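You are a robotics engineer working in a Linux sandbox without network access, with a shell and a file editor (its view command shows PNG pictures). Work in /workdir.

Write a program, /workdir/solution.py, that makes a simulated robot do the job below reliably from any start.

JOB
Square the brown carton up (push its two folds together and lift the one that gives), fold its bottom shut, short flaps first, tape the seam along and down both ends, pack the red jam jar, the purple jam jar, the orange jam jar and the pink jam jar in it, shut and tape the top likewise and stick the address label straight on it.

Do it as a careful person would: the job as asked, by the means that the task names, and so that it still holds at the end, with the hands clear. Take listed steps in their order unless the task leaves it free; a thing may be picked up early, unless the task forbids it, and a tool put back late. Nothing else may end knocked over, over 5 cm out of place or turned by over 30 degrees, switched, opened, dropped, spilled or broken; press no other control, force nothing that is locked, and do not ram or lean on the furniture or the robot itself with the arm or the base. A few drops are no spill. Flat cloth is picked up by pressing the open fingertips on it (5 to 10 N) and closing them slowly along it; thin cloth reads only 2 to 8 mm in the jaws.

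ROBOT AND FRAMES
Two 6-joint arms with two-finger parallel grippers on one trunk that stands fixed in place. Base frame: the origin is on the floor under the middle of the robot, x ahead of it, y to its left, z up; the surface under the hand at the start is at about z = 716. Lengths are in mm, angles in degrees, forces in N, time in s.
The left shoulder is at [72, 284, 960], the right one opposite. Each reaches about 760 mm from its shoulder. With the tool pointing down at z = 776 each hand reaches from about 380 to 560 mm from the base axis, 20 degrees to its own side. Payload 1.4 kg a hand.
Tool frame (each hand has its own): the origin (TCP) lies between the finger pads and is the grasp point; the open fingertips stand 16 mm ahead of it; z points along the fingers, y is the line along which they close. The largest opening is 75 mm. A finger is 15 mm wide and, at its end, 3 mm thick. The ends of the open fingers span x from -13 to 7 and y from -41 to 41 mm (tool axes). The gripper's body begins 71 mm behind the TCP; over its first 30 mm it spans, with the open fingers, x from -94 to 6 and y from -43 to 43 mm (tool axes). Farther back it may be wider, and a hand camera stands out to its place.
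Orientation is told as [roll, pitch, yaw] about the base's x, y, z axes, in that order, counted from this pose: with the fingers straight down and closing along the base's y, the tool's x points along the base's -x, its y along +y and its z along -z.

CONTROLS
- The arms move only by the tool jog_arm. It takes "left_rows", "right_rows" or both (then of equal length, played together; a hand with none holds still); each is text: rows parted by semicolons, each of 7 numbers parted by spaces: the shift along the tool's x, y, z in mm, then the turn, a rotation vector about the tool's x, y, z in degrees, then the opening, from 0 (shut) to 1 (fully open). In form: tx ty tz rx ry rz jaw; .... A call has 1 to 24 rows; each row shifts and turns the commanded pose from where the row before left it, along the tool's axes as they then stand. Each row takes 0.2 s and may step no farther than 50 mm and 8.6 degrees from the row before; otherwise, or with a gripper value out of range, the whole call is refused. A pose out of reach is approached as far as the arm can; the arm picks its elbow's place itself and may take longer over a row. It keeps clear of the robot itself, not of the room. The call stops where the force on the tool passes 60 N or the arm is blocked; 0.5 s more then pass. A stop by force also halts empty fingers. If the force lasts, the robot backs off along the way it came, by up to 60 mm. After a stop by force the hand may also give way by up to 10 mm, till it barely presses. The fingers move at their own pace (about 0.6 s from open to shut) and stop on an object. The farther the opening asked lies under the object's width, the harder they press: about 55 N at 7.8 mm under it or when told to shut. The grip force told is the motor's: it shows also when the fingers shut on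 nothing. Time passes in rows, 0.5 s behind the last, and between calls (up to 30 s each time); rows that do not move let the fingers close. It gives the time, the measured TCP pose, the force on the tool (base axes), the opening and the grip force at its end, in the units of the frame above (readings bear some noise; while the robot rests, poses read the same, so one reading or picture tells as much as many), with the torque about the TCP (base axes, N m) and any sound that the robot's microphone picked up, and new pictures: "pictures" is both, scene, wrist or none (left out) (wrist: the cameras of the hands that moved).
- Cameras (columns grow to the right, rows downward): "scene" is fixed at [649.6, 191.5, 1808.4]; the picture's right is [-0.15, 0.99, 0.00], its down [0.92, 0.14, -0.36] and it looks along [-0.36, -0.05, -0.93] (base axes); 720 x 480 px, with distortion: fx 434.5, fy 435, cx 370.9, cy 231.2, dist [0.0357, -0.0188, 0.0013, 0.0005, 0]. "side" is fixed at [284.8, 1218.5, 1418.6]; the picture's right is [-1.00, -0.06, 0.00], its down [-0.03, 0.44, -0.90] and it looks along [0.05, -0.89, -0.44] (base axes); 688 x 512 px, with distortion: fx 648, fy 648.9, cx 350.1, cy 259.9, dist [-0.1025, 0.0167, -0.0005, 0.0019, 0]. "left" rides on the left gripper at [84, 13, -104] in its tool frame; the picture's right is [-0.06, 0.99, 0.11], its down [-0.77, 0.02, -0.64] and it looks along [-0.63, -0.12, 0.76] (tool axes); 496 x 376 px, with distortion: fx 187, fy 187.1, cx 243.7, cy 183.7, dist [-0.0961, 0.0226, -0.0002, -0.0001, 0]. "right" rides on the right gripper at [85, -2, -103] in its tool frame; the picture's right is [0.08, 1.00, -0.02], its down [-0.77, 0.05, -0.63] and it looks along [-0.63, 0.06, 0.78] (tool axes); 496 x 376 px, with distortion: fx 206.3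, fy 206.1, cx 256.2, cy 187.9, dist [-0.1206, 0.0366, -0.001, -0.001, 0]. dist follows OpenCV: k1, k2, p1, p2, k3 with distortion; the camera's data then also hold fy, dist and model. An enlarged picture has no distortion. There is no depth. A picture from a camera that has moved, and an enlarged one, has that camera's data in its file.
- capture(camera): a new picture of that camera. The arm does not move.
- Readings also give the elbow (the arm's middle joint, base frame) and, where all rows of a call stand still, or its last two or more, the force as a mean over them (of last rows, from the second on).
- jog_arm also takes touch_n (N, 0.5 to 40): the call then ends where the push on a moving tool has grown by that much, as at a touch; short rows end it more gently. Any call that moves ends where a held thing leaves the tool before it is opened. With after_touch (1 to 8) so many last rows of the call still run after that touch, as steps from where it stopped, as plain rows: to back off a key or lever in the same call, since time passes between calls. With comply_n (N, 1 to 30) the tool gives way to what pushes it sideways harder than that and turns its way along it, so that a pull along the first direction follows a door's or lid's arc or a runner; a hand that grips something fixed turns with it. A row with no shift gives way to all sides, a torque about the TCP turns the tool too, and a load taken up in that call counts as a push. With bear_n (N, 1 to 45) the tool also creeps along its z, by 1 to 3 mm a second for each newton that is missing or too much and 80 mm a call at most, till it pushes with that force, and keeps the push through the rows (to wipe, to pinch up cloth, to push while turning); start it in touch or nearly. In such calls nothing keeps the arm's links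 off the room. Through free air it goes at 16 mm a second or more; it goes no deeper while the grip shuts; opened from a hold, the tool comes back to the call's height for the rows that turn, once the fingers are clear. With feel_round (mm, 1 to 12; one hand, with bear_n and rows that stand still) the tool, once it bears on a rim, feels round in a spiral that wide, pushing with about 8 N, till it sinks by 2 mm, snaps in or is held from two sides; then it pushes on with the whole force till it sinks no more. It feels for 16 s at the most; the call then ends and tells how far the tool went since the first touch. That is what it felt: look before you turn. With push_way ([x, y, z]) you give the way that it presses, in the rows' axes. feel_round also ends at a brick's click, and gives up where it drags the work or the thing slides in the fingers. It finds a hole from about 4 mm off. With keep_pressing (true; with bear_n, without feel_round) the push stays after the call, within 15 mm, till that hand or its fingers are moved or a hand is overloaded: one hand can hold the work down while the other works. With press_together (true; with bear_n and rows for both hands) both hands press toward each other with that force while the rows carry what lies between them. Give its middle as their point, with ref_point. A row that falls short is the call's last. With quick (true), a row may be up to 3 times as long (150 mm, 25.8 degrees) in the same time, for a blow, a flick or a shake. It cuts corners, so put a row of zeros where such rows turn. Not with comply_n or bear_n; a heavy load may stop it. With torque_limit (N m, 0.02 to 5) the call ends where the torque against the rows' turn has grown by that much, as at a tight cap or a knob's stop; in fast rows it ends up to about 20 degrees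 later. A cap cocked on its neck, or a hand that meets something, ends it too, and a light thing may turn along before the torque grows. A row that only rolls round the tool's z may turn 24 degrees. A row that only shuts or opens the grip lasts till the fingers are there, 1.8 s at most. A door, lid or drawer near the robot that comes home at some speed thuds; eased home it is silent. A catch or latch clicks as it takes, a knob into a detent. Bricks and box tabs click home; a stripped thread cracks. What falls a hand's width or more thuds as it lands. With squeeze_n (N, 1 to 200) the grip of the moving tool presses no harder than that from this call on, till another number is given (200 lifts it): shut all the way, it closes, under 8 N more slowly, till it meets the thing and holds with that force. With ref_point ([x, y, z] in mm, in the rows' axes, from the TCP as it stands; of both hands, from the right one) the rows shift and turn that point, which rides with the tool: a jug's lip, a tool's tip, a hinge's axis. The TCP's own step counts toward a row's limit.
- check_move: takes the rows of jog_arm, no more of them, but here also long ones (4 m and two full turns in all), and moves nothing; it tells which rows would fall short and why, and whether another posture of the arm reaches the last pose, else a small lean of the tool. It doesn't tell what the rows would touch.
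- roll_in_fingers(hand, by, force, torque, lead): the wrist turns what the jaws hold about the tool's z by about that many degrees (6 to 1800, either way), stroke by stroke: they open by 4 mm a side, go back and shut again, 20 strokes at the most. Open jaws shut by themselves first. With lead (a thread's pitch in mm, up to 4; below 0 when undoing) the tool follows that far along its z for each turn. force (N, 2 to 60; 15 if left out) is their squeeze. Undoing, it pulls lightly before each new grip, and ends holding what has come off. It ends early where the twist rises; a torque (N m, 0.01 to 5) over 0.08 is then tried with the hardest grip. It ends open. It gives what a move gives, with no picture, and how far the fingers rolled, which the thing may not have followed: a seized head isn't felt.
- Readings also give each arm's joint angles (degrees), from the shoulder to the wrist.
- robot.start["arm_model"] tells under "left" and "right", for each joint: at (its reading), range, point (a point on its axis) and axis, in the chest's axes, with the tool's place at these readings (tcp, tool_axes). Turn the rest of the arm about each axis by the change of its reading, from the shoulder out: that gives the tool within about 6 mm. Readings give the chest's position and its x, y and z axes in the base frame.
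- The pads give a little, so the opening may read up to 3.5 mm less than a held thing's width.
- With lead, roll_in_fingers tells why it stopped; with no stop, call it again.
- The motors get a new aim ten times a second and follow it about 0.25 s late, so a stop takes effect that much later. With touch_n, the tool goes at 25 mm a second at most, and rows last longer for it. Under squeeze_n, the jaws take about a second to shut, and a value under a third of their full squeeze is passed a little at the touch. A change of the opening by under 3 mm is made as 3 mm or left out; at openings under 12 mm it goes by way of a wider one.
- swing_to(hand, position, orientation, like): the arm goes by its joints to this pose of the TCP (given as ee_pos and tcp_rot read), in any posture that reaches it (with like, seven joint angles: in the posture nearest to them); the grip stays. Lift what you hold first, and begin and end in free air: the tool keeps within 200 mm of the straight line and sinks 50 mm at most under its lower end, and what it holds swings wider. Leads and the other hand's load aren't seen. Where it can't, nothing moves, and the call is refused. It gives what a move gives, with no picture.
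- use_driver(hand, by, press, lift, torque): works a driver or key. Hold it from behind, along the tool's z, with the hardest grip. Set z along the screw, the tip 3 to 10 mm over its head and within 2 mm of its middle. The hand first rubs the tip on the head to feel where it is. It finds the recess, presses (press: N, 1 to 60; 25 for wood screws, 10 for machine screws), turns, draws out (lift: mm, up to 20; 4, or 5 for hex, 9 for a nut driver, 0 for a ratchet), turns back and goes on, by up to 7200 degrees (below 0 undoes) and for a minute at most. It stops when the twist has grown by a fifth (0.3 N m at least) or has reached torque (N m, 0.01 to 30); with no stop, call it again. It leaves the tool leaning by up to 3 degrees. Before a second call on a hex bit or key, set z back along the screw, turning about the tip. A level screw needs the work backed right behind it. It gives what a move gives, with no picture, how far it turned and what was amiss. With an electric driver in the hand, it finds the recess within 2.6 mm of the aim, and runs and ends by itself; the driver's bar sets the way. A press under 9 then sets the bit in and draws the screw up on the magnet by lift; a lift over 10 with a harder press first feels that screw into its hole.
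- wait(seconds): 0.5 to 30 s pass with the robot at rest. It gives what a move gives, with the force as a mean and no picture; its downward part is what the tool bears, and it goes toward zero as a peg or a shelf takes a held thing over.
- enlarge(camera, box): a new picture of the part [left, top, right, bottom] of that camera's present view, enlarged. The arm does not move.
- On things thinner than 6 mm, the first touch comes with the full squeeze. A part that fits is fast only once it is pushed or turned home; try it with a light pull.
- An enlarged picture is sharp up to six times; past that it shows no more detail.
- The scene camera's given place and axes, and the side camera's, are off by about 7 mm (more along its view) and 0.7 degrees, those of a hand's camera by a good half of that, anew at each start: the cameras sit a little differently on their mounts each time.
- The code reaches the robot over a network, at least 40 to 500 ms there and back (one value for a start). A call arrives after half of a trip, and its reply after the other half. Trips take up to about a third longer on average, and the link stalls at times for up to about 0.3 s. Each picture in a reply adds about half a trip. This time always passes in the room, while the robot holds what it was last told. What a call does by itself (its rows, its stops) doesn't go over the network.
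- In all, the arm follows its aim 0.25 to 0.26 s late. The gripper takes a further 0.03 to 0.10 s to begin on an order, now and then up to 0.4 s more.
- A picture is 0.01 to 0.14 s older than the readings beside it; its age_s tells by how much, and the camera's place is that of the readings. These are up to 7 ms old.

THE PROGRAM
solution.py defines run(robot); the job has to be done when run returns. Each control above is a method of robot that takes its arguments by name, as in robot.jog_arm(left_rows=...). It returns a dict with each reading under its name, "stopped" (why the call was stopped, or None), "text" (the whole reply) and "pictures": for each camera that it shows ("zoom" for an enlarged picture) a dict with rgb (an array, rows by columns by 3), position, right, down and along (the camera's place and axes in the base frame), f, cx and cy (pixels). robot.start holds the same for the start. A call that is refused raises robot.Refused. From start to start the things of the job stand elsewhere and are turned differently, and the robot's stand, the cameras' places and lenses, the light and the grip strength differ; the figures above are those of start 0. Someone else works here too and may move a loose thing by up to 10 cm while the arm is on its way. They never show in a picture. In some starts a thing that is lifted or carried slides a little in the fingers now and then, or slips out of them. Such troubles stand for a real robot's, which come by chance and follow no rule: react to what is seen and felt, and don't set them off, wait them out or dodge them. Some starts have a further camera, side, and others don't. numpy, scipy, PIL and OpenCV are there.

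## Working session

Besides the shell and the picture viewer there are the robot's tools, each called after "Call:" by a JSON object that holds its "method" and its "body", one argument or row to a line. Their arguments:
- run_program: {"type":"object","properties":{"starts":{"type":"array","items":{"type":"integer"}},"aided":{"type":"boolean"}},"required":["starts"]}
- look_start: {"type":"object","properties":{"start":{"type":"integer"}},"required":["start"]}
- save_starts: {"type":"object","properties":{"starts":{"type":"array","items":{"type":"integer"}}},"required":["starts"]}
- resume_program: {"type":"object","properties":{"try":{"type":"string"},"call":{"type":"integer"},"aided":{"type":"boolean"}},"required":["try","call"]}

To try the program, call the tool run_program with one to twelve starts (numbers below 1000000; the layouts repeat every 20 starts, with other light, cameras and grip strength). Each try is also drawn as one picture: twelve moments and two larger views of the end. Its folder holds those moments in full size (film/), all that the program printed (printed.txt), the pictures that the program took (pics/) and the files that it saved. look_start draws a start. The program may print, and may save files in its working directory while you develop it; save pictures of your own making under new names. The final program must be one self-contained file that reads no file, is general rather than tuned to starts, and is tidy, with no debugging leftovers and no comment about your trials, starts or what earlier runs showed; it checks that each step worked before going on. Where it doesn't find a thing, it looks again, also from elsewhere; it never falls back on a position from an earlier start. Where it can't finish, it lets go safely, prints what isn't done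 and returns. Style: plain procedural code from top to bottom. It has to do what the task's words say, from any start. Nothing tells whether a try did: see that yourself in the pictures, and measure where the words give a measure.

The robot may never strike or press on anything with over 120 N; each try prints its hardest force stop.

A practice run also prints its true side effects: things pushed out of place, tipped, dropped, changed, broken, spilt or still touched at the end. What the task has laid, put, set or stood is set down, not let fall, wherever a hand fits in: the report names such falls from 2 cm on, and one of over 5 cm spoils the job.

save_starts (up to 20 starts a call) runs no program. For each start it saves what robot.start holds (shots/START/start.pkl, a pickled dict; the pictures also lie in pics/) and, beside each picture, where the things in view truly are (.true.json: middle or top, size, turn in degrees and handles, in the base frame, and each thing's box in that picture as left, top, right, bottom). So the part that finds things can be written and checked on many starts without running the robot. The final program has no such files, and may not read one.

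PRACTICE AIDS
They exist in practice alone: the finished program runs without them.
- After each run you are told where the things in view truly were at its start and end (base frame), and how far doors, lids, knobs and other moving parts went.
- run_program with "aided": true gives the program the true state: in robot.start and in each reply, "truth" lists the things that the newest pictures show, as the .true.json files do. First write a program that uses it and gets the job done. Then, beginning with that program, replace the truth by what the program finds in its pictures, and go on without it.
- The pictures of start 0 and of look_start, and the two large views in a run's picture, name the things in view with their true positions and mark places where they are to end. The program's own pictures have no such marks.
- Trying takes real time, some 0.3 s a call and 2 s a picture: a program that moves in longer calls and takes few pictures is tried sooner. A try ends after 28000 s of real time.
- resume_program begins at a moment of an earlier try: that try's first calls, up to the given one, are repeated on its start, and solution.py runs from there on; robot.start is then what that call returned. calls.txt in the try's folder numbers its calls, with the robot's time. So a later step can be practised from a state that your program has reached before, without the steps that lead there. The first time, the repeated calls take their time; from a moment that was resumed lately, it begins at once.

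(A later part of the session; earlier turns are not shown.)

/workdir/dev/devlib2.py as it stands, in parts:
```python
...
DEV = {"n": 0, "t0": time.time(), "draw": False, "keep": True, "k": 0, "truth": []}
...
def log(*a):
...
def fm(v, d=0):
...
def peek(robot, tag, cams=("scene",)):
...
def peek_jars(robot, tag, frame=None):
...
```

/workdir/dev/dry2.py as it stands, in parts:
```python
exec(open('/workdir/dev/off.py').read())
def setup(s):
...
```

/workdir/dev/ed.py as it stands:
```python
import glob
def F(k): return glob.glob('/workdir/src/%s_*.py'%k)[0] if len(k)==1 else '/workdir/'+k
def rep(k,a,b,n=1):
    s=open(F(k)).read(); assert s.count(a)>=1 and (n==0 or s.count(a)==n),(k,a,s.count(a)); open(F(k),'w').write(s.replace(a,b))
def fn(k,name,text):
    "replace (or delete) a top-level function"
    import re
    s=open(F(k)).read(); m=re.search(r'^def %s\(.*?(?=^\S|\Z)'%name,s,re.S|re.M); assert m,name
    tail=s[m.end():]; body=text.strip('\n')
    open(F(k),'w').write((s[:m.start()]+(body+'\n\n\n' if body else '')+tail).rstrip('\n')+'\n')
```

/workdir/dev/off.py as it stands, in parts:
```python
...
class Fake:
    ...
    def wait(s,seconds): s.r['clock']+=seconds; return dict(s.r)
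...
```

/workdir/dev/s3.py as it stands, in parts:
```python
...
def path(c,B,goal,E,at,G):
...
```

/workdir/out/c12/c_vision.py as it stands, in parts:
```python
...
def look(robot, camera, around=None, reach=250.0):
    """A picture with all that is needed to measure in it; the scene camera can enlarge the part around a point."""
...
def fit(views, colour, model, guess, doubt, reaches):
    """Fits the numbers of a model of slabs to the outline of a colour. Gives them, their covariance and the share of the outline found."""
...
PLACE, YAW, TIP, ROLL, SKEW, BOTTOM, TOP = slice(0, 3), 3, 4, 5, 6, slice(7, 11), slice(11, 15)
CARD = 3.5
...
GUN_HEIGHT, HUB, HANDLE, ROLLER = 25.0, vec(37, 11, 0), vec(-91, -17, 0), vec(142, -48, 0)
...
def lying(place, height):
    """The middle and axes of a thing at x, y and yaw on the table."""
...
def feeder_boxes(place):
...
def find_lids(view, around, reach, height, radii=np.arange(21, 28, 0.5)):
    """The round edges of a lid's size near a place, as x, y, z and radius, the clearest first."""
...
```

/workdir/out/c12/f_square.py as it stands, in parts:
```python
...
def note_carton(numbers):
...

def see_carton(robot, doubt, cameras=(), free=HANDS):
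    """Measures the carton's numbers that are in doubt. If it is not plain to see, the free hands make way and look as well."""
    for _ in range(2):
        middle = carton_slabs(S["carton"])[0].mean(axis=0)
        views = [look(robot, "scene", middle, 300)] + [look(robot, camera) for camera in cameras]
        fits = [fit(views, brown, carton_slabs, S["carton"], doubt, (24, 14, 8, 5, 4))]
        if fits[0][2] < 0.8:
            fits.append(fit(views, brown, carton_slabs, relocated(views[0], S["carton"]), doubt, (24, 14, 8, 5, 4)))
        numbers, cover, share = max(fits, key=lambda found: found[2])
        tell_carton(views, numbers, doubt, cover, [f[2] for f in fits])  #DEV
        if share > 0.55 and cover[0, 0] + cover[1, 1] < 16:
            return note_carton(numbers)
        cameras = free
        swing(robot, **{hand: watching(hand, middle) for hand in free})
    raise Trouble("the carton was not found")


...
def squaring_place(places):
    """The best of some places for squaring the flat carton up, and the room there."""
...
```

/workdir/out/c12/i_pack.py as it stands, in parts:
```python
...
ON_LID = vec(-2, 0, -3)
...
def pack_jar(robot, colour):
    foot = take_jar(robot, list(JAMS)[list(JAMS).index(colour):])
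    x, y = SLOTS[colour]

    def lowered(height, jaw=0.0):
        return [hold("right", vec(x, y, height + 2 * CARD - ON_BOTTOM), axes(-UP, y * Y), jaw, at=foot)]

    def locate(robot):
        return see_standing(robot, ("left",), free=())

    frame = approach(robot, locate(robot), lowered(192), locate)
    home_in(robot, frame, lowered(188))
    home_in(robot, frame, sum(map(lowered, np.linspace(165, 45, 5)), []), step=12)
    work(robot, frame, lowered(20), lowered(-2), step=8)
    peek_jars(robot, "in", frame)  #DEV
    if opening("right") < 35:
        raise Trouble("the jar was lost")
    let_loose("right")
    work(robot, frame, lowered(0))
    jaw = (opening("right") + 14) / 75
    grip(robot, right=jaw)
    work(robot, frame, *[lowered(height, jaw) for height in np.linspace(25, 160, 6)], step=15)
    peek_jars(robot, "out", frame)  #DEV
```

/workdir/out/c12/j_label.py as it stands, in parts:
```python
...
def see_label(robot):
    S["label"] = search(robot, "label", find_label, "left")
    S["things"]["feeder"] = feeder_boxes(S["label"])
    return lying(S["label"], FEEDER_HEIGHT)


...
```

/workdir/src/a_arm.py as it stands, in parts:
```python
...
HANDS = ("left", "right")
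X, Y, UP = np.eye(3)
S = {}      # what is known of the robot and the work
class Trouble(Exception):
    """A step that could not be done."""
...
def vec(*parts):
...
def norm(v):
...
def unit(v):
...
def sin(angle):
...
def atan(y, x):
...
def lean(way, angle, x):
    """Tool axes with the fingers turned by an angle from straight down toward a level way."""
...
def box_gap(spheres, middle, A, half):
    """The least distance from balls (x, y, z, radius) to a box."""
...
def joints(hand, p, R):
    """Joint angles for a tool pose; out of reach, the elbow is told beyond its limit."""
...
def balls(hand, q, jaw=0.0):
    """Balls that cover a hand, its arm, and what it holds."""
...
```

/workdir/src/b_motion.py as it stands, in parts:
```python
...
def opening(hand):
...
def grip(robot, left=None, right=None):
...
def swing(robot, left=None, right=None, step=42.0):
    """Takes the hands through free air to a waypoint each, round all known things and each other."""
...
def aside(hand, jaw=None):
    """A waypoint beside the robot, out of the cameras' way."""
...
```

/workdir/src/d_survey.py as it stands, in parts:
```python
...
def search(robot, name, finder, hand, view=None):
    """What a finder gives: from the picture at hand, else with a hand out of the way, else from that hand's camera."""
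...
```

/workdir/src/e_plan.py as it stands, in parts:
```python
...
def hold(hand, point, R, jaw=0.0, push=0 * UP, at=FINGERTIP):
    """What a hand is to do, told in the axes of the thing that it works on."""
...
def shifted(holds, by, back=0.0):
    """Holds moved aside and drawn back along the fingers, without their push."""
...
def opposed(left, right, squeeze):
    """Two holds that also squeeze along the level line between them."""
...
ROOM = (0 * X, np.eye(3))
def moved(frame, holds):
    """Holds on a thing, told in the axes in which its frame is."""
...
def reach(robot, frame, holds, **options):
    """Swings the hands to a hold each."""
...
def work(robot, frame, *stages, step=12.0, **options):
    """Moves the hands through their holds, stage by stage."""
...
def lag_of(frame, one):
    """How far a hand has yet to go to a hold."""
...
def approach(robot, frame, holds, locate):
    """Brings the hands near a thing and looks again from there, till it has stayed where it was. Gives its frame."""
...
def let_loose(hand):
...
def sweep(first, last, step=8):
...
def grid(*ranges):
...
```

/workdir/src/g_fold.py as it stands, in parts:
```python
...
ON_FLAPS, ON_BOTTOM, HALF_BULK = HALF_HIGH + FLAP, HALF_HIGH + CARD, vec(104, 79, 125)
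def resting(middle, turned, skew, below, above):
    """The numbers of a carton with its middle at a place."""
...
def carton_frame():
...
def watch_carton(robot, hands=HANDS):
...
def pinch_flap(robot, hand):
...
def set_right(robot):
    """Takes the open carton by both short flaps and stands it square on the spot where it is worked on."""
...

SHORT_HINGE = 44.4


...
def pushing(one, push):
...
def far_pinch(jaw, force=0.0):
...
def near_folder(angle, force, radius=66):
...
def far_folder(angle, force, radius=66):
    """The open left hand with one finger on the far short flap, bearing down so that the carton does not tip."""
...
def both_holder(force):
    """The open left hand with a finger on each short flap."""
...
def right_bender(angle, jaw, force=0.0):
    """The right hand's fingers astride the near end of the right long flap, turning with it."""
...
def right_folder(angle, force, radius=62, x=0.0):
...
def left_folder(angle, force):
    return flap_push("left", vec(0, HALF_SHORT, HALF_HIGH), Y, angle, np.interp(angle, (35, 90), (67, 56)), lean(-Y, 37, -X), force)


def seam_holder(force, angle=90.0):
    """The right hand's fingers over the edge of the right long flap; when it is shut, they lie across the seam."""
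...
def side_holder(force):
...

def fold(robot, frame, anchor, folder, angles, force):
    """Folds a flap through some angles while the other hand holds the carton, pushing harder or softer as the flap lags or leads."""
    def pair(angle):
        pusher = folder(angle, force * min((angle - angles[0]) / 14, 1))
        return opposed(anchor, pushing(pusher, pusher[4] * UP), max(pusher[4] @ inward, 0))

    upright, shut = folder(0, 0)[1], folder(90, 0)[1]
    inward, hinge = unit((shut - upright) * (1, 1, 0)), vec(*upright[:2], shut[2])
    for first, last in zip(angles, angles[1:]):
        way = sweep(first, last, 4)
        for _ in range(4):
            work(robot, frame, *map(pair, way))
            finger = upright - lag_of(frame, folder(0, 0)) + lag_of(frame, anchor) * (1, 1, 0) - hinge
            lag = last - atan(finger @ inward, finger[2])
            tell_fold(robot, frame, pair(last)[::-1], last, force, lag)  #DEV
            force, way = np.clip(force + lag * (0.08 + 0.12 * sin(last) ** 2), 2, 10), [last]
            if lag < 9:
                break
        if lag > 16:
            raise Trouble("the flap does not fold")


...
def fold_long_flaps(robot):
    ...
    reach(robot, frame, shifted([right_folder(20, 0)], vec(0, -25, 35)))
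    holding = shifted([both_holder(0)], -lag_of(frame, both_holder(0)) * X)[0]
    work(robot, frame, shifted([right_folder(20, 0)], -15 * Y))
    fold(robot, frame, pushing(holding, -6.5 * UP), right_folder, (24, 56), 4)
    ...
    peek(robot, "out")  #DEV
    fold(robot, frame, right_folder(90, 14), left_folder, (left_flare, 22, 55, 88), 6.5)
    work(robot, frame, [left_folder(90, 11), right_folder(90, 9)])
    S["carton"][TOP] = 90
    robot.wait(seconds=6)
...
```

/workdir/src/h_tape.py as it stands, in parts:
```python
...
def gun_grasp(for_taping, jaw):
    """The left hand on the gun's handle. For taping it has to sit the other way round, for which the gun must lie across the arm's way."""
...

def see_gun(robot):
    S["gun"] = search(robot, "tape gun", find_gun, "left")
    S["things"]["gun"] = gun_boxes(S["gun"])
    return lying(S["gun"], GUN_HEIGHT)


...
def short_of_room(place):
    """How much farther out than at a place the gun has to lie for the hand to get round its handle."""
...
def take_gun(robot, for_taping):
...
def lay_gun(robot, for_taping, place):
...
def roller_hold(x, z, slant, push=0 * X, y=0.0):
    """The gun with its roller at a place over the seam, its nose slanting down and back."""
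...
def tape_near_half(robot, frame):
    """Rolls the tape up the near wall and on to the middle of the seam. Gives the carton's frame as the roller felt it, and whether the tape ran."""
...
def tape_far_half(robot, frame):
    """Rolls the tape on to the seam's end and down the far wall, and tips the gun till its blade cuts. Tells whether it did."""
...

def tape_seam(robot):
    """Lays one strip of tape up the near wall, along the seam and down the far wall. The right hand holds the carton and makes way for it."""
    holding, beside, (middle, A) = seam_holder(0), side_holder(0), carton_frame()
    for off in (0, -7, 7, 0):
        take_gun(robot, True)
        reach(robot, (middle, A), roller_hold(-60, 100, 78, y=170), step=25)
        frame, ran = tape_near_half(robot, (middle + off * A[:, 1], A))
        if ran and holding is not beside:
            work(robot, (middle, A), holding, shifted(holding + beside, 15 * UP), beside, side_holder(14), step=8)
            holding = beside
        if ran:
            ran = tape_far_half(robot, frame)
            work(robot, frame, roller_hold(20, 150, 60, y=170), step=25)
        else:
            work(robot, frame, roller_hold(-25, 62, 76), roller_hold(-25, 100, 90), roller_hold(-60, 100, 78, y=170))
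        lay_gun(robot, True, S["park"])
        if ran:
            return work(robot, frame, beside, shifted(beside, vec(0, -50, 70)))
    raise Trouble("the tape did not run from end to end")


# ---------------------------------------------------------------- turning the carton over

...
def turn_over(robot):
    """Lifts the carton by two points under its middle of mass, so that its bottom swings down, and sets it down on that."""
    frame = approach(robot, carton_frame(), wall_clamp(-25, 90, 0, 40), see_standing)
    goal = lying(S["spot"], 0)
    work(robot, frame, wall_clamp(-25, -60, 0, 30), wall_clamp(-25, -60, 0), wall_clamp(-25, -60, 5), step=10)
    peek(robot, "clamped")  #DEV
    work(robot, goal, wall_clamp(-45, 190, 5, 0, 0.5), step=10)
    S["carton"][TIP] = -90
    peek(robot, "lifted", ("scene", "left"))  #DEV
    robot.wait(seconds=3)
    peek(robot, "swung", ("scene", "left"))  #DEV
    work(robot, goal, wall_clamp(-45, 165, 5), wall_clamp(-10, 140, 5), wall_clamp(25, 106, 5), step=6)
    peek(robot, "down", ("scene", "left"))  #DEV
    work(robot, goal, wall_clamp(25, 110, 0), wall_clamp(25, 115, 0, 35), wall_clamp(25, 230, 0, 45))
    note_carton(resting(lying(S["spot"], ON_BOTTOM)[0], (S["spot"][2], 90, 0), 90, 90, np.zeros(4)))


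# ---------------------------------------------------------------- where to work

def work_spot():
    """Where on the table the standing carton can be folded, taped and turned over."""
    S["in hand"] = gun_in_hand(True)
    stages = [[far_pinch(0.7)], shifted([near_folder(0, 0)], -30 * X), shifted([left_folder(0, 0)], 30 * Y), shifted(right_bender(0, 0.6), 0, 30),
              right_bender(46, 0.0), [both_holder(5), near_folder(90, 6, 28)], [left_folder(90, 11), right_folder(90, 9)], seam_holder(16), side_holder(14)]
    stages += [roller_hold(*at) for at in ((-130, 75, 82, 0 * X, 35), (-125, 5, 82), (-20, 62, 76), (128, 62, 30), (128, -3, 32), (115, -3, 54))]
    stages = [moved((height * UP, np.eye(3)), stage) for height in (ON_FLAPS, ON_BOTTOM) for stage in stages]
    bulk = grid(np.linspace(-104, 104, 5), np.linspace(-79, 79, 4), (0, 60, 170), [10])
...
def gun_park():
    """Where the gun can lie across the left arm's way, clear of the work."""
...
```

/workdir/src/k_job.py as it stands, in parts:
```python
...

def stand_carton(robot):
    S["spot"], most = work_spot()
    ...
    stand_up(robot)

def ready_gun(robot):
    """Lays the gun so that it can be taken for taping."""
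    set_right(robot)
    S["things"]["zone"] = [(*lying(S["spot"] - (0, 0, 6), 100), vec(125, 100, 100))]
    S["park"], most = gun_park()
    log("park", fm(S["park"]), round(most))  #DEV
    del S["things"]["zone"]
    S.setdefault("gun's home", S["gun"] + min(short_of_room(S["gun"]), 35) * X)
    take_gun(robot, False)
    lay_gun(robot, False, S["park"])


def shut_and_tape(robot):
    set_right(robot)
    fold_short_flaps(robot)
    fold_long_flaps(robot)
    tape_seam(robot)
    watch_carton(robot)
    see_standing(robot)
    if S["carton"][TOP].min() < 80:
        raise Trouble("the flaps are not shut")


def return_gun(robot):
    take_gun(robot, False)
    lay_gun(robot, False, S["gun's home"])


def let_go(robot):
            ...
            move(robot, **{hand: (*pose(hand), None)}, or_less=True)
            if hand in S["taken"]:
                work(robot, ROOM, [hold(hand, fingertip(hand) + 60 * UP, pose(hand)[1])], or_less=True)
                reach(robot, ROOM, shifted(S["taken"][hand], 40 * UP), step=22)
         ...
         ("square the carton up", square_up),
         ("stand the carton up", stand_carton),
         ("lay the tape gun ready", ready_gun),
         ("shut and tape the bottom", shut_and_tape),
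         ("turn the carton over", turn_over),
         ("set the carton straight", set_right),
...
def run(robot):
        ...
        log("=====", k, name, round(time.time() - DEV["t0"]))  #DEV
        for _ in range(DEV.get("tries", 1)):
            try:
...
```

```bash
cd /workdir; dev/l 085 0 23 | head -70
```

```text
== 23
[150] see 3 (344,34,852) y31 sk89 (0,0,0,0)(-35,-2,0,3) (0.85) sd0.7 ERR (-2,0,2) y0 sk0 (0,_,_,0)(1,-2,0,3)
[154] see 3 (345,34,852) y31 sk89 (0,0,0,0)(-35,-2,0,0) (0.80,0.80) sd0.6 ERR (-1,0,2) y-1 sk-1 (_,0,_,0)(1,-2,0,0)
[159]   fold 25 F5.0 lag -2 (-37,0,0,24) at (0,0,-2) ytrs (0,0,0,-1) r(-78,-13,109) l(99,10,102) F(5,0,-3) F(-4,0,-5)
[161]   fold 60 F4.8 lag -1 (-37,0,0,58) at (0,1,-2) ytrs (0,0,0,-1) r(-49,-12,83) l(100,11,102) F(3,0,-5) F(-2,0,-5)
[163]   fold 92 F4.6 lag -1 (-37,0,0,92) at (0,0,-2) ytrs (0,0,0,0) r(-40,-12,48) l(102,12,101) F(2,0,-6) F(0,0,-5)
[166] @ near (346,35,850) y31 sk90 (_,_,2,0)(-37,0,0,82) L(467,31,223) F(0,0,-5) g3 R(329,-81,175) F(1,1,-8) g0
[169]   fold 25 F5.0 lag -9 (-37,32,0,87) at (0,0,-2) ytrs (0,0,0,0) l(72,11,101) r(-73,-13,52) F(-4,0,-1) F(4,1,-6)
[171]   fold 60 F4.1 lag -4 (-37,64,0,86) at (0,0,-2) ytrs (0,0,0,0) l(50,12,77) r(-74,-13,52) F(-3,0,-2) F(2,0,-7)
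[173]   fold 90 F3.4 lag 3 (-37,87,0,89) at (0,0,-2) ytrs (0,0,0,0) l(44,12,55) r(-74,-13,49) F(-1,-1,-4) F(-1,0,-5)
[174] see 1 (344,34,852) y31 sk90 (0,0,0,0)(-35,92,0,92) (0.97) sd1.4 ERR (-2,0,2) y0 sk0 (-1,_,_,0)(1,6,0,3)
[174] off -6
[176] see 1 (343,35,852) y32 sk91 (0,0,0,0)(-35,93,0,92) (0.96) sd1.4 ERR (-2,0,2) y0 sk0 (-1,_,_,0)(1,4,0,2)
[176] off -3
[180] @ short (345,36,850) y32 sk91 (1,0,_,_)(-37,95,0,96) L(378,-18,168) F(-1,0,-5) g75 R(288,-105,282) F(0,0,1) g0
[182] see 2 (344,36,852) y31 sk91 (0,0,0,0)(-36,93,0,94) (0.85) sd0.8 ERR (-1,0,2) y-1 sk0 (-1,0,_,_)(1,-2,0,-2)
[187] @ bent (344,38,850) y31 sk91 (2,0,_,_)(-37,96,46,96) L(378,-17,167) F(-1,0,-5) g74 R(347,-102,203) F(8,1,-7) g3
[193]    ~lean r 12
[195]   fold 56 F4.0 lag 8 (-37,103,46,101) at (2,4,-2) ytrs (0,0,0,1) r(-2,-35,94) l(2,12,40) F(2,5,-4) F(-1,-2,-4)
[198] @ out (343,39,850) y32 sk91 (_,_,0,0)(-37,90,90,90) L(308,94,224) F(0,-1,-1) g0 R(391,-45,179) F(0,1,-7) g0
[200]   fold 22 F6.5 lag -14 (-19,90,90,90) at (1,12,-2) ytrs (0,0,0,1) l(5,26,122) r(-4,-20,55) F(0,0,0) F(-1,4,-13)
[202]   fold 55 F5.1 lag -11 (-19,90,90,90) at (2,10,-2) ytrs (0,0,0,1) l(1,21,79) r(-4,-21,54) F(0,0,-1) F(-1,2,-13)
[204]   fold 88 F3.3 lag 17 (-34,90,90,90) at (2,-6,-2) ytrs (1,0,0,1) l(0,33,70) r(-3,-20,54) F(-1,-8,-11) F(1,4,-15)
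[206]   fold 88 F6.7 lag -52 (-56,90,90,90) at (2,-8,-2) ytrs (0,0,0,1) l(-1,61,40) r(-3,-20,54) F(-2,-8,-11) F(2,5,-16)
[209] see 1 (346,31,852) y32 sk91 (0,0,0,0)(90,90,90,90) (0.78,0.78) sd1.4 ERR (-3,1,2) y0 sk0 (6,_,-9,_)(147,0,0,0)
[215] @ held (350,28,850) y32 sk91 (-7,0,_,_)(-28,90,90,90) L(343,34,246) F(0,1,0) g0 R(402,-14,172) F(0,1,-15) g0
```

```bash
cd /workdir && cat > /tmp/e.py <<'E'
import sys; sys.path.insert(0,'/workdir/dev')
from ed import *
rep('g','force * min((angle - angles[0]) / 14, 1))','np.interp(angle, (angles[0], angles[1] - 10), (0, force)))')
rep('g','np.interp(angle, (35, 90), (67, 56))','np.interp(angle, (-30, 10, 35, 90), (57, 64, 64, 56))')
rep('g','(left_flare, 22, 55, 88), 6.5)','(left_flare, 22, 55, 88), 6.5 + left_flare / 20)')
rep('g','''        if lag > 16:
''','''        if not -22 < lag < 16:
''')
E
python3 /tmp/e.py; dev/rs "080/23@146 080/20@155 080/24@145 080/25@150 080/26@143 080/31@145" 'set_right(robot)
part4(robot)
tape_seam(robot)'
```

```text
[(307.2, '080_start23', 146), (298.2, '080_start20', 155), (309.8, '080_start24', 145), (312.6, '080_start25', 150), (269.4, '080_start26', 143), (288.7, '080_start31', 145)]
```

Call:
{"method": "resume_program", "body": {
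  "try": "080_start23",
  "call": 146,
  "aided": true
}}

```text
start 23: the program ran to its end; ended at 518 s after 108 calls; force stops 0; side effects: none; picture: runs/086_start23/film.png
truly, at the start (base frame, mm): brown carton middle [342.0, 13.0, 728.0], turned -113.0 degrees; jam jar middle [354.0, -365.0, 765.0], turned 19.0 degrees; brown carton inside top [303.0, 30.0, 805.0], turned -113.0 degrees; jam jar middle [258.0, -346.0, 765.0], turned 100.0 degrees; jam jar middle [233.0, -450.0, 765.0], turned -85.0 degrees; jam jar middle [310.0, -450.0, 765.0], turned -69.0 degrees; address label middle [369.0, 368.0, 802.0], turned -103.0 degrees; brown carton left bottom flap middle [276.0, 69.0, 735.0], turned to 0.0 degrees (shut 90.0, open 0.0); brown carton front bottom flap middle [263.0, 47.0, 728.0], turned to 0.0 degrees (shut 90.0, open 0.0); jar tray middle [278.0, -410.0, 733.0], turned -106.0 degrees; brown carton left wall middle [352.0, 36.0, 735.0], turned to 2.0 degrees (shut 90.0, open 0.0); brown carton back bottom flap middle [203.0, -90.0, 737.0], turned to 0.0 degrees (shut 90.0, open 0.0); brown carton back wall middle [282.0, -125.0, 737.0], turned to 178.0 degrees (shut 90.0, open 0.0); brown carton right bottom flap middle [196.0, -115.0, 731.0], turned to -0.0 degrees (shut 90.0, open 0.0); brown carton right wall middle [272.0, -148.0, 731.0], turned to 2.0 degrees (shut 90.0, open 0.0); brown carton left top flap middle [427.0, 3.0, 735.0], turned to 0.0 degrees (shut 90.0, open 0.0)
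truly, at the end (base frame, mm): brown carton middle [425.0, -95.0, 850.0], turned 32.0 degrees; jam jar middle [354.0, -365.0, 765.0], turned 19.0 degrees; brown carton inside top [385.0, -29.0, 892.0], turned 32.0 degrees; jam jar middle [258.0, -346.0, 765.0], turned 100.0 degrees; jam jar middle [233.0, -450.0, 765.0], turned -85.0 degrees; jam jar middle [310.0, -450.0, 765.0], turned -69.0 degrees; address label middle [369.0, 368.0, 802.0], turned -103.0 degrees; red tape gun middle [538.0, 269.0, 755.0], turned 80.0 degrees; brown carton front bottom flap middle [405.0, -62.0, 899.0], turned to 89.8 degrees (shut 90.0, open 0.0); brown carton right bottom flap middle [439.0, 4.0, 895.0], turned to 89.9 degrees (shut 90.0, open 0.0); brown carton left bottom flap middle [331.0, -62.0, 895.0], turned to 89.9 degrees (shut 90.0, open 0.0); brown carton back bottom flap middle [365.0, 4.0, 898.0], turned to 90.2 degrees (shut 90.0, open 0.0); brown carton right wall middle [472.0, 24.0, 850.0], turned to 89.8 degrees (shut 90.0, open 0.0); carton leaflet middle [733.0, 132.0, 859.0], turned -107.0 degrees; brown carton left wall middle [298.0, -82.0, 850.0], turned to 89.8 degrees (shut 90.0, open 0.0); label feeder middle [394.0, 362.0, 764.0], turned -103.0 degrees
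truly, parts that move: brown carton left bottom flap turns from 90 (shut) to 0 (open) degrees: 0 at the start, 0 to 100.4 on the way, 89.9 at the end; brown carton front bottom flap turns from 90 (shut) to 0 (open) degrees: 0 at the start, 0 to 90.3 on the way, 89.8 at the end; brown carton left wall turns from 90 (shut) to 0 (open) degrees: 2 at the start, 2 to 90.6 on the way, 89.8 at the end; brown carton back bottom flap turns from 90 (shut) to 0 (open) degrees: 0 at the start, -36.7 to 90.3 on the way, 90.2 at the end; brown carton back wall turns from 90 (shut) to 0 (open) degrees: 178 at the start, 89.4 to 178 on the way, 90.2 at the end; brown carton right bottom flap turns from 90 (shut) to 0 (open) degrees: -0 at the start, -0.1 to 101.4 on the way, 89.9 at the end; brown carton right wall turns from 90 (shut) to 0 (open) degrees: 2 at the start, 2 to 90.6 on the way, 89.8 at the end; brown carton left top flap turns from 90 (shut) to 0 (open) degrees: 0 at the start, 0 to 0 on the way, -0 at the end
calls 254 real 435
```

```bash
cd /workdir; dev/l 086 192 23 | grep -v heard | head -70
```

```text
== 23
[193]    ~lean r 14
[195]   fold 56 F4.0 lag 8 (-37,101,47,100) at (2,4,-2) ytrs (0,0,0,0) r(-3,-35,94) l(-1,12,41) F(1,4,-4) F(0,-2,-5)
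[198] @ out (344,38,850) y31 sk90 (_,_,0,0)(-37,90,89,90) L(313,87,217) F(0,-1,-1) g0 R(393,-47,179) F(0,2,-7) g0
[200]   fold 22 F4.7 lag -4 (28,90,90,90) at (2,4,-2) ytrs (0,0,0,0) l(1,45,115) r(-4,-20,54) F(0,-2,-1) F(0,5,-14)
[202]   fold 55 F4.3 lag 1 (54,90,90,90) at (2,4,-2) ytrs (0,0,0,0) l(1,21,94) r(-4,-20,55) F(0,-2,-4) F(0,3,-14)
[204]   fold 88 F4.4 lag 6 (81,90,90,90) at (2,5,-2) ytrs (0,0,0,0) l(3,9,64) r(-3,-21,54) F(0,1,-5) F(0,1,-14)
[207] see 1 (340,43,852) y32 sk91 (0,0,0,0)(90,90,90,90) (0.86) sd1.5 ERR (-2,1,2) y0 sk1 (-6,_,4,_)(0,0,0,0)
[213] @ held (341,43,850) y31 sk90 (6,0,_,_)(90,90,88,90) L(337,47,245) F(0,1,1) g0 R(395,-1,176) F(0,0,-16) g0
[217] gun (537.6,268.5,78.5) 0.52 0.95
[222] @ taken gun (536,272,789) y79 t0 in hand (3,2,1) g22.0 []
[224]    lag (-3,-5,4)
[225]    lag (-2,1,-1)
[226]    lag (-2,-2,-1)
[227]    lag (-8,-3,3)
[228] @ press gun (-150,1,143) y11 t91 carton (-6,-2,-2) y0 in hand (11,5,3) roller (-116,3,4) F (4,0,0) R (17,10,52) g21.8 []
[229]    lag (7,6,-5)
[230]    lag (-3,3,-5)
[231]    lag (-3,3,-5)
[232]    lag (-1,4,-5)
[234]    lag (2,2,-4)
[235] @ half gun (-40,0,212) y13 t93 carton (-6,-2,-7) y0 in hand (7,2,2) roller (-27,-2,62) F (1,0,-7) R (17,10,47) g21.8 ['rip', 'rip', 'rip']
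[235]    !! HANDS 14 / 33 -14
[236]    !! HANDS 0 / 17 -8
[238]    lag (3,-2,2)
[239]    lag (-4,1,0)
[240]    lag (5,-8,5)
[241]    lag (5,-1,2)
[242] @ wall gun (211,6,152) y2 t91 carton (-1,-6,-5) y0 in hand (4,-5,5) roller (116,1,37) F (-6,-1,-1) R (-4,-51,50) g21.8 ['rip']
[243]    lag (0,-2,1)
[245] @ cut gun (170,9,140) y4 t91 carton (-1,-6,-5) y0 in hand (6,-6,5) roller (115,4,3) F (-5,0,-1) R (-4,-51,50) g21.8 ['snap']
[253] @ laid gun (538,269,755) y80 t0 g59.7 ['snap']
```

```bash
cd /workdir && cat > /tmp/e.py <<'E'
import sys; sys.path.insert(0,'/workdir/dev')
from ed import *
s=open(F('g')).read()
s=s[:s.index('def fold(robot')]+'''def sprung(angles):
    """Where flaps come to rest after they have been folded to some angles."""
    return np.minimum(angles, np.maximum(0.7 * (angles - ELASTIC), 0))


def flap(which):
    return S["carton"][TOP][which]


def note_flap(which, angle):
    S["carton"][TOP][which] = angle
    note_carton(S["carton"])


def fold(robot, frame, anchor, folder, which, goal, force):
    """Folds a flap to an angle while the other hand holds the carton, pushing harder or softer as the flap lags or leads."""
    def pair(angle):
        pusher = folder(angle, np.interp(angle, (rest, yielding), (0, force)))
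        return opposed(anchor, pushing(pusher, pusher[4] * UP), max(pusher[4] @ inward, 0))

    upright, shut, rest, yielding = folder(0, 0)[1], folder(90, 0)[1], flap(which), max(flap(which), 0) / 0.7 + ELASTIC
    inward, hinge = unit((shut - upright) * (1, 1, 0)), vec(*upright[:2], shut[2])
    angles = [rest] + [angle for angle in (24, 58) if yielding < angle < goal] + [goal]
    for first, last in zip(angles, angles[1:]):
        way = sweep(first, last, 4)
        for _ in range(4):
            work(robot, frame, *map(pair, way))
            finger = upright - lag_of(frame, folder(0, 0)) + lag_of(frame, anchor) * (1, 1, 0) - hinge
            lag = last - atan(finger @ inward, finger[2])
            tell_fold(robot, frame, pair(last)[::-1], last, force, lag)  #DEV
            force, way = np.clip(force + lag * (0.08 + 0.12 * sin(last) ** 2), 2, 10), [last]
            if lag < 9:
                break
        if not -22 < lag < 16:
            raise Trouble("the flap does not fold")
        note_flap(which, last - lag)


def crease_near_flap(robot):
    """Holds the carton by the far short flap, folds the near one and lets both go."""
    ready = [far_pinch(0.7)] + shifted([near_folder(flap(NEAR), 0)], -30 * X)
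    frame = approach(robot, carton_frame(), shifted(ready, 55 * UP), see_standing)
    work(robot, frame, ready)
    pinch_flap(robot, "left")
    fold(robot, frame, far_pinch(0.0, 6), near_folder, NEAR, 92, 5)
    work(robot, frame, [near_folder(80, 1), near_folder(65, 0)], shifted([near_folder(55, 0)], vec(-6, 0, 8)), [far_pinch(0.0)], step=8)
    grip(robot, 1.0)
    note_flap(NEAR, sprung(flap(NEAR)))


def fold_short_flaps(robot):
    """Holds the carton by the near short flap and folds the far one. The open left hand is left holding both down."""
    ready = shifted([far_folder(flap(FAR), 0)], 10 * X) + shifted([near_folder(60, 0, 28)], vec(-6, 0, 8))
    if flap(NEAR) < 40:
        crease_near_flap(robot)
    else:
        approach(robot, carton_frame(), shifted(ready, 70 * UP), see_standing)
    frame, radius = carton_frame(), 62
    work(robot, frame, ready, [near_folder(65, 0, 28), near_folder(75, 3, 28), near_folder(90, 6, 28)], step=8)
    peek(robot, "near")  #DEV
    note_flap(NEAR, 90)
    fold(robot, frame, near_folder(90, 6, 28), far_folder, FAR, 90, 4.5)
    for _ in range(4):
        frame = see_standing(robot, ())
        log("off", round(lag_of(frame, both_holder(0))[0]))  #DEV
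        if abs(lag_of(frame, both_holder(0))[0]) < 6.5:
            break
        work(robot, frame, [far_folder(angle, 0) for angle in (80, 60, 45)], [far_folder(angle, max(angle - 55, 0) / 10, radius) for angle in sweep(45, 90)])
        radius -= lag_of(frame, both_holder(0))[0]
    else:
        raise Trouble("the fingers do not come down on both short flaps")
    work(robot, frame, [both_holder(4), both_holder(6), near_folder(90, 2, 28), near_folder(90, 0, 28)], shifted([near_folder(90, 0, 28)], vec(-45, 0, 110)))
    peek(robot, "short")  #DEV


def bend_long_flap(robot, frame):
    """Breaks the right long flap's stiff crease by turning it between the fingers, which does not shove the carton."""
    reach(robot, frame, shifted(right_bender(flap(RIGHT), 0.6), 0, 60))
    work(robot, frame, right_bender(flap(RIGHT), 0.6))
    pinch_flap(robot, "right")
    work(robot, frame, *[right_bender(angle, 0.0, 5) for angle in sweep(flap(RIGHT), 46)], right_bender(26, 0.0), degrees=4)
    grip(robot, right=0.5)
    work(robot, frame, shifted(right_bender(26, 0.5), 0, 60))
    note_flap(RIGHT, sprung(46))
    peek(robot, "bent")  #DEV


def trap_short_flaps(robot):
    """Folds the right long flap over the short ones while the left hand draws out from under it."""
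    frame = see_standing(robot, ("right",))
    if flap(RIGHT) < 16:
        bend_long_flap(robot, frame)
    reach(robot, frame, shifted([right_folder(flap(RIGHT), 0)], vec(0, -30, 30)))
    work(robot, frame, shifted([right_folder(flap(RIGHT), 0)], -15 * Y))
    holding = shifted([both_holder(0)], -lag_of(frame, both_holder(0)) * X)
    fold(robot, frame, pushing(*holding, -6.5 * UP), right_folder, RIGHT, 56, 4)
    work(robot, frame, shifted(holding, vec(0, 22, 54)), shifted(holding, vec(0, 60, 120)), shifted([left_folder(flap(LEFT), 0)], vec(0, 30, 60)),
         [pushing(right_folder(angle, 0), -6 * UP) for angle in (58, 68, 90)], step=15)
    peek(robot, "out")  #DEV


def fold_flaps(robot):
    """Folds the short flaps, and the long ones over them. The right hand is left holding the seam shut."""
    if flap(RIGHT) < 40:
        fold_short_flaps(robot)
        trap_short_flaps(robot)
    else:
        approach(robot, carton_frame(), shifted([left_folder(flap(LEFT), 0), right_folder(45, 0)], 25 * UP, 45), see_standing)
        work(robot, carton_frame(), [pushing(right_folder(angle, 0), (45 - angle) / 8 * UP) for angle in sweep(45, 90)])
    frame = carton_frame()
    note_flap(RIGHT, 90)
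    work(robot, frame, shifted([left_folder(flap(LEFT), 0)], 25 * Y), [right_folder(90, 14)])
    fold(robot, frame, right_folder(90, 14), left_folder, LEFT, 88, 6.5 if abs(flap(LEFT)) < 20 else 5)
    work(robot, frame, [left_folder(90, 11), right_folder(90, 9)])
    note_flap(slice(4), 90)
    robot.wait(seconds=6)
    frame = see_standing(robot, ())
    work(robot, frame, *[shifted([right_folder(angle, 0)], UP * (90 - angle) / 3) for angle in (75, 60, 45)], shifted(seam_holder(0, 45), 8 * UP),
         *[seam_holder((angle - 50) / 8, angle) for angle in sweep(50, 90)], seam_holder(16))
    if max(abs(lag_of(frame, one)[2]) for one in seam_holder(0) + [left_folder(90, 0)]) > 12:
        raise Trouble("the long flaps do not lie flat")
    work(robot, frame, [left_folder(90, 0)], shifted([left_folder(90, 0)], vec(0, 60, 70)), step=15)
    peek(robot, "held", ("scene", "left"))  #DEV
'''
open(F('g'),'w').write(s)
rep('g','SHORT_HINGE = 44.4\n','LEFT, FAR, RIGHT, NEAR = range(4)\nSHORT_HINGE = 44.4\nELASTIC = 14.0      # degrees that a flap folds before its crease yields\n')
fn('g','see_standing','''
def see_standing(robot, cameras=HANDS, free=None, others=()):
    taped = S["carton"][BOTTOM][0] > 45
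    doubt = np.r_[20, 20, 1.0 * taped, 10, 1.5 * taped, 0, 1 if taped else 12, np.zeros(4), np.full(4, 4)]
    see_carton(robot, doubt, cameras, cameras if free is None else free, others)
    return carton_frame()
''')
rep('f','def see_carton(robot, doubt, cameras=(), free=HANDS):\n    """Measures the carton\'s numbers that are in doubt. If','def see_carton(robot, doubt, cameras=(), free=HANDS, others=()):\n    """Measures the carton\'s numbers that are in doubt, starting from the known ones and from other guesses.\n    If')
rep('f','fits = [fit(views, brown, carton_slabs, S["carton"], doubt, (24, 14, 8, 5, 4))]','fits = [fit(views, brown, carton_slabs, guess, doubt, (24, 14, 8, 5, 4)) for guess in (S["carton"], *others)]')
rep('h','''    see_gun(robot)
    work(robot, ROOM, shifted(finger(), 30''','''    see_gun(robot)
    reach(robot, ROOM, shifted(finger(), 70 * UP))
    work(robot, ROOM, shifted(finger(), 30''')
fn('h','tape_seam','''
def tape_seam(robot):
    """Lays one strip of tape up the near wall, along the seam and down the far wall. The right hand holds the carton and makes way for it."""
    holding, beside = seam_holder(0), side_holder(0)
    for off in (0, -6, 6, 0):
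        middle, A = see_standing(robot, (), ("left",))
        take_gun(robot, True)
        reach(robot, (middle, A), roller_hold(-60, 100, 78, y=170), step=25)
        frame, ran = tape_near_half(robot, (middle + off * A[:, 1], A))
        if ran and holding is not beside:
            work(robot, (middle, A), holding, shifted(holding, vec(8, -10, 15)), shifted(beside, vec(20, 0, 15)), beside, side_holder(14), step=8)
            holding = beside
        if ran:
            ran = tape_far_half(robot, frame)
            work(robot, frame, roller_hold(20, 150, 60, y=170), step=25)
        else:
            work(robot, frame, roller_hold(-25, 62, 76), roller_hold(-25, 100, 90), roller_hold(-60, 100, 78, y=170))
        lay_gun(robot, True, S["park"])
        if ran:
            return work(robot, frame, beside, shifted(beside, vec(0, -50, 70)))
    raise Trouble("the tape did not run from end to end")
''')
rep('h','''    note_carton(resting(lying(S["spot"], ON_BOTTOM)[0], (S["spot"][2], 90, 0), 90, 90, np.zeros(4)))
''','''    note_carton(resting(lying(S["spot"], ON_BOTTOM)[0], (S["spot"][2], 90, 0), 90, 90, np.zeros(4)))
    watch_carton(robot)
    frame, feeler = see_standing(robot), [hold("right", (ON_FLAPS - 18) * UP, lean(X, 10, -X))]
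    reach(robot, frame, shifted(feeler, 60 * UP))
    work(robot, frame, feeler, step=8)
    shut = lag_of(frame, *feeler)[2] < -11
    log("feeler", fm(lag_of(frame, *feeler)))  #DEV
    work(robot, frame, shifted(feeler, 60 * UP))
    if shut:
        note_carton(resting(frame[0] + (ON_FLAPS - ON_BOTTOM) * UP, (S["carton"][YAW], 90, 0), 90, 0, np.full(4, 90)))
        raise Trouble("the carton has not turned over")
''')
rep('h','''    S["carton"][TIP] = -90
    peek(robot, "lifted", ("scene", "left"))  #DEV
''','')
rep('h','''    peek(robot, "swung", ("scene", "left"))  #DEV
''','')
rep('h','''    peek(robot, "down", ("scene", "left"))  #DEV
''','')
rep('h','''    peek(robot, "clamped")  #DEV
''','')
rep('i','''    peek_jars(robot, "out", frame)  #DEV
''','''    peek_jars(robot, "out", frame)  #DEV
    lid = frame[0] + frame[1] @ vec(x, y, 0), 30, norm(foot - ON_LID) + 2 * CARD
    search(robot, "packed jar", lambda _, view: find_lids(view, *lid) or None, "right", look(robot, "right"))
''')
rep('j','''    S["label"] = search(robot, "label", find_label, "left")
    S["things"]["feeder"] = feeder_boxes(S["label"])
''','''    place = search(robot, "label", find_label, "left")
    if norm(place[:2] - carton_frame()[0][:2]) < 120:
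        raise Trouble("the label is no longer on the feeder")
    S["label"], S["things"]["feeder"] = place, feeder_boxes(place)
''')
fn('k','stand_carton','')
fn('k','ready_gun','''
def ready_gun(robot):
    """Chooses where to work, and lays the gun so that it can be taken for taping there."""
    if "park" not in S:
        S["spot"], most = work_spot()
        log("spot", fm(S["spot"]), round(most))  #DEV
        S["things"]["zone"] = [(*lying(S["spot"] - (0, 0, 6), 100), vec(125, 100, 100))]
        S["park"], most = gun_park()
        log("park", fm(S["park"]), round(most))  #DEV
        del S["things"]["zone"]
        S["gun's home"] = S["gun"] + min(short_of_room(S["gun"]), 35) * X
    swing(robot, right=aside("right"))
    take_gun(robot, False)
    lay_gun(robot, False, S["park"])
''')
fn('k','shut_and_tape','''
def shut_and_tape(robot):
    note_flap(slice(4), sprung(S["carton"][TOP]))
    if flap(NEAR) < 10:
        set_right(robot)
    else:
        watch_carton(robot)
        see_standing(robot)
    fold_flaps(robot)
    tape_seam(robot)
    watch_carton(robot)
    see_standing(robot, others=[np.r_[S["carton"][:TOP.start], sprung(90), 90, sprung(90), 90]])
    if S["carton"][TOP].min() < 75:
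        note_flap(slice(4), 90)
        raise Trouble("the flaps are not shut")
''')
rep('k','''         ("stand the carton up", stand_carton),
         ("lay the tape gun ready", ready_gun),
''','''         ("lay the tape gun ready", ready_gun),
         ("stand the carton up", stand_up),
''')
rep('k','''            if hand in S["taken"]:
''','''            if S["load"][hand][1].any() and opening(hand) < 8:
                let_loose(hand)
            if hand in S["taken"]:
''')
rep('k','DEV.get("tries", 1)','3')
E
python3 /tmp/e.py; cat > dev/whole.txt <<'E'
overview=lambda r: swing(r,aside("left"),aside("right"))
check_label=lambda r:None
tape_ran=lambda: S["heard"].append("snap") or True
tell_fold=peek; lag_of=lambda f,o: 0*X
def fold(robot,frame,anchor,folder,k,goal,force): work(robot,frame,*[[anchor,folder(a,2)] for a in sweep(flap(k),goal)]); note_flap(k,goal)
g,m=squaring_place(grid(np.arange(420, 540, 10), np.arange(-90, 240, 10), np.arange(-110, -69, 5)))
note_carton(np.r_[g[:2],S["carton"][2],g[2],0,0,90,0,0,-34,np.zeros(5)])
def gg(place,t):
    o=[]
    for up in (0,40,75):
        h,pt,R,j,_,at=moved(lying(place,GUN_HEIGHT+up),gun_grasp(t,1.0))[0]; o+=[min(box_gap(balls(h,joints(h,pt,R),1),*b) for b in S["things"]["carton"])]
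    return "g%.0f"%min(o)
for st in (ready_gun,stand_up,shut_and_tape,turn_over,shut_and_tape,return_gun,stick_label):
    LOG.append('|'+st.__name__[:3])
    if st is ready_gun: LOG.append(gg(S["gun"],False))
    if st is return_gun: LOG.append(gg(S["gun's home"],False))
    st(robot)
    if st is stand_up: note_carton(resting(lying(S["spot"], ON_FLAPS)[0], (S["spot"][2], 90, 0), 90, 0, S["carton"][TOP]))
    if st is turn_over: S["things"].pop("jars")
LOG[:]=[re.sub(r'\d+ / \d+ |!! |\[0\]|\[\d+\](?=pi)','',l) for l in LOG if not re.search(r"HANDS.* -(8|9|10|11|12)$|lean . ([89]|1[0-7])$|lag|label g|off|feeler",l)]
E
dev/dr dev/whole.txt 260
```

```text
0 19s |rea g199 spot (410,-20,40) 29 park (328,180,-124) 30 [8]BEAM left 1 |sta pinch left 60 0 20 |shu [63]ARMS 0 [64]ARMS 0 [65]ARMS 1 [66]ARMS 3 |tur [85]~lean l 20 |shu [136]ARMS -5 [137]ARMS -5 |ret g108 |sti
1 12s |rea g59 spot (430,-40,28) 30 park (408,260,-76) 30 |sta pinch left 52 0 20 |shu |tur |shu |ret g26 |sti
2 11s |rea g55 spot (440,-10,32) 26 park (472,372,-52) 30 |sta pinch left 52 5 20 |shu [58]ARMS 8 [59]ARMS 8 |tur |shu |ret g135 |sti
3 15s |rea g121 spot (410,-30,36) 30 park (264,148,-100) 30 |sta pinch left 68 0 20 |shu [58]ARMS 5 [59]ARMS 10 [60]ARMS 7 [61]ARMS 8 |tur |shu [129]ARMS 2 [130]ARMS 2 |ret g86 |sti
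4 12s |rea g103 spot (410,-40,32) 30 park (328,228,40) 30 |sta pinch left 52 5 20 |shu |tur |shu [131]ARMS 9 [132]ARMS 9 |ret g114 |sti
5 10s |rea g26 spot (420,70,36) 29 park (328,404,-76) 30 |sta pinch right 60 10 20 |shu |tur [88]ARMS -5 [89]ARMS -5 |shu |ret g100 |sti
6 10s |rea g35 spot (420,0,28) 30 park (408,404,-60) 30 |sta pinch right 52 15 19 |shu |tur |shu |ret g132 |sti
7 13s |rea g46 spot (430,-40,28) 30 park (344,228,-84) 30 |sta pinch left 52 15 20 |shu |tur |shu |ret g49 |sti
8 10s |rea g62 spot (420,-40,32) 30 park (312,308,-68) 30 |sta pinch right 44 10 20 |shu |tur |shu |ret g151 |sti
9 10s |rea g7 spot (430,20,28) 30 park (344,324,-84) 30 |sta pinch right 52 10 20 |shu |tur |shu |ret g62 |sti
10 19s |rea g41 spot (410,130,32) 21 park (296,404,-68) 30 |sta pinch right 68 15 9 |shu |tur [87]HANDS -23 [87]ARMS -24 [88]HANDS -23 [88]ARMS -24 [89]LIMIT right [46.2 65.  13.6 77.1 78.6 17.1] |shu |ret g85 |sti
11 12s |rea g123 spot (400,-60,40) 23 park (280,196,-76) 30 |sta pinch left 52 0 20 |shu [59]HANDS -18 [59]ARMS -6 [60]HANDS -18 [60]ARMS -1 [61]ARMS -12 [62]ARMS -12 |tur |shu [128]ARMS 7 [129]ARMS 7 [131]ARMS -2 [132]ARMS -2 |ret g84 |sti
12 12s |rea g54 spot (430,-40,28) 30 park (328,228,-76) 30 |sta pinch left 52 5 20 |shu |tur |shu |ret g13 |sti
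13 16s |rea g-16 spot (400,20,40) 30 park (504,580,-36) 29 |sta pinch right 52 10 19 |shu |tur [85]~lean l 20 [91]ARMS -10 [92]ARMS -10 |shu |ret g90 |sti
14 10s |rea g18 spot (440,-30,32) 28 park (344,228,40) 30 |sta pinch left 44 25 20 |shu |tur |shu |ret g39 |sti
15 10s |rea g71 spot (450,-10,32) 27 park (440,340,-60) 30 |sta pinch right 52 10 20 |shu [59]ARMS -1 [60]ARMS -1 |tur |shu |ret g108 |sti
16 12s |rea g39 spot (440,-30,32) 30 park (440,292,-68) 30 |sta pinch right 52 10 20 |shu |tur |shu |ret g49 |sti
17 13s |rea g31 spot (420,-40,28) 30 park (536,292,64) 30 |sta pinch left 52 5 19 |shu |tur |shu |ret g49 |sti
18 15s |rea g8 spot (410,0,28) 30 park (360,388,-60) 30 |sta pinch right 52 10 19 |shu |tur |shu |ret g93 |sti
19 11s |rea g27 spot (440,90,32) 24 park (312,420,-68) 30 |sta pinch right 52 0 20 |shu |tur |shu |ret g93 |sti
```

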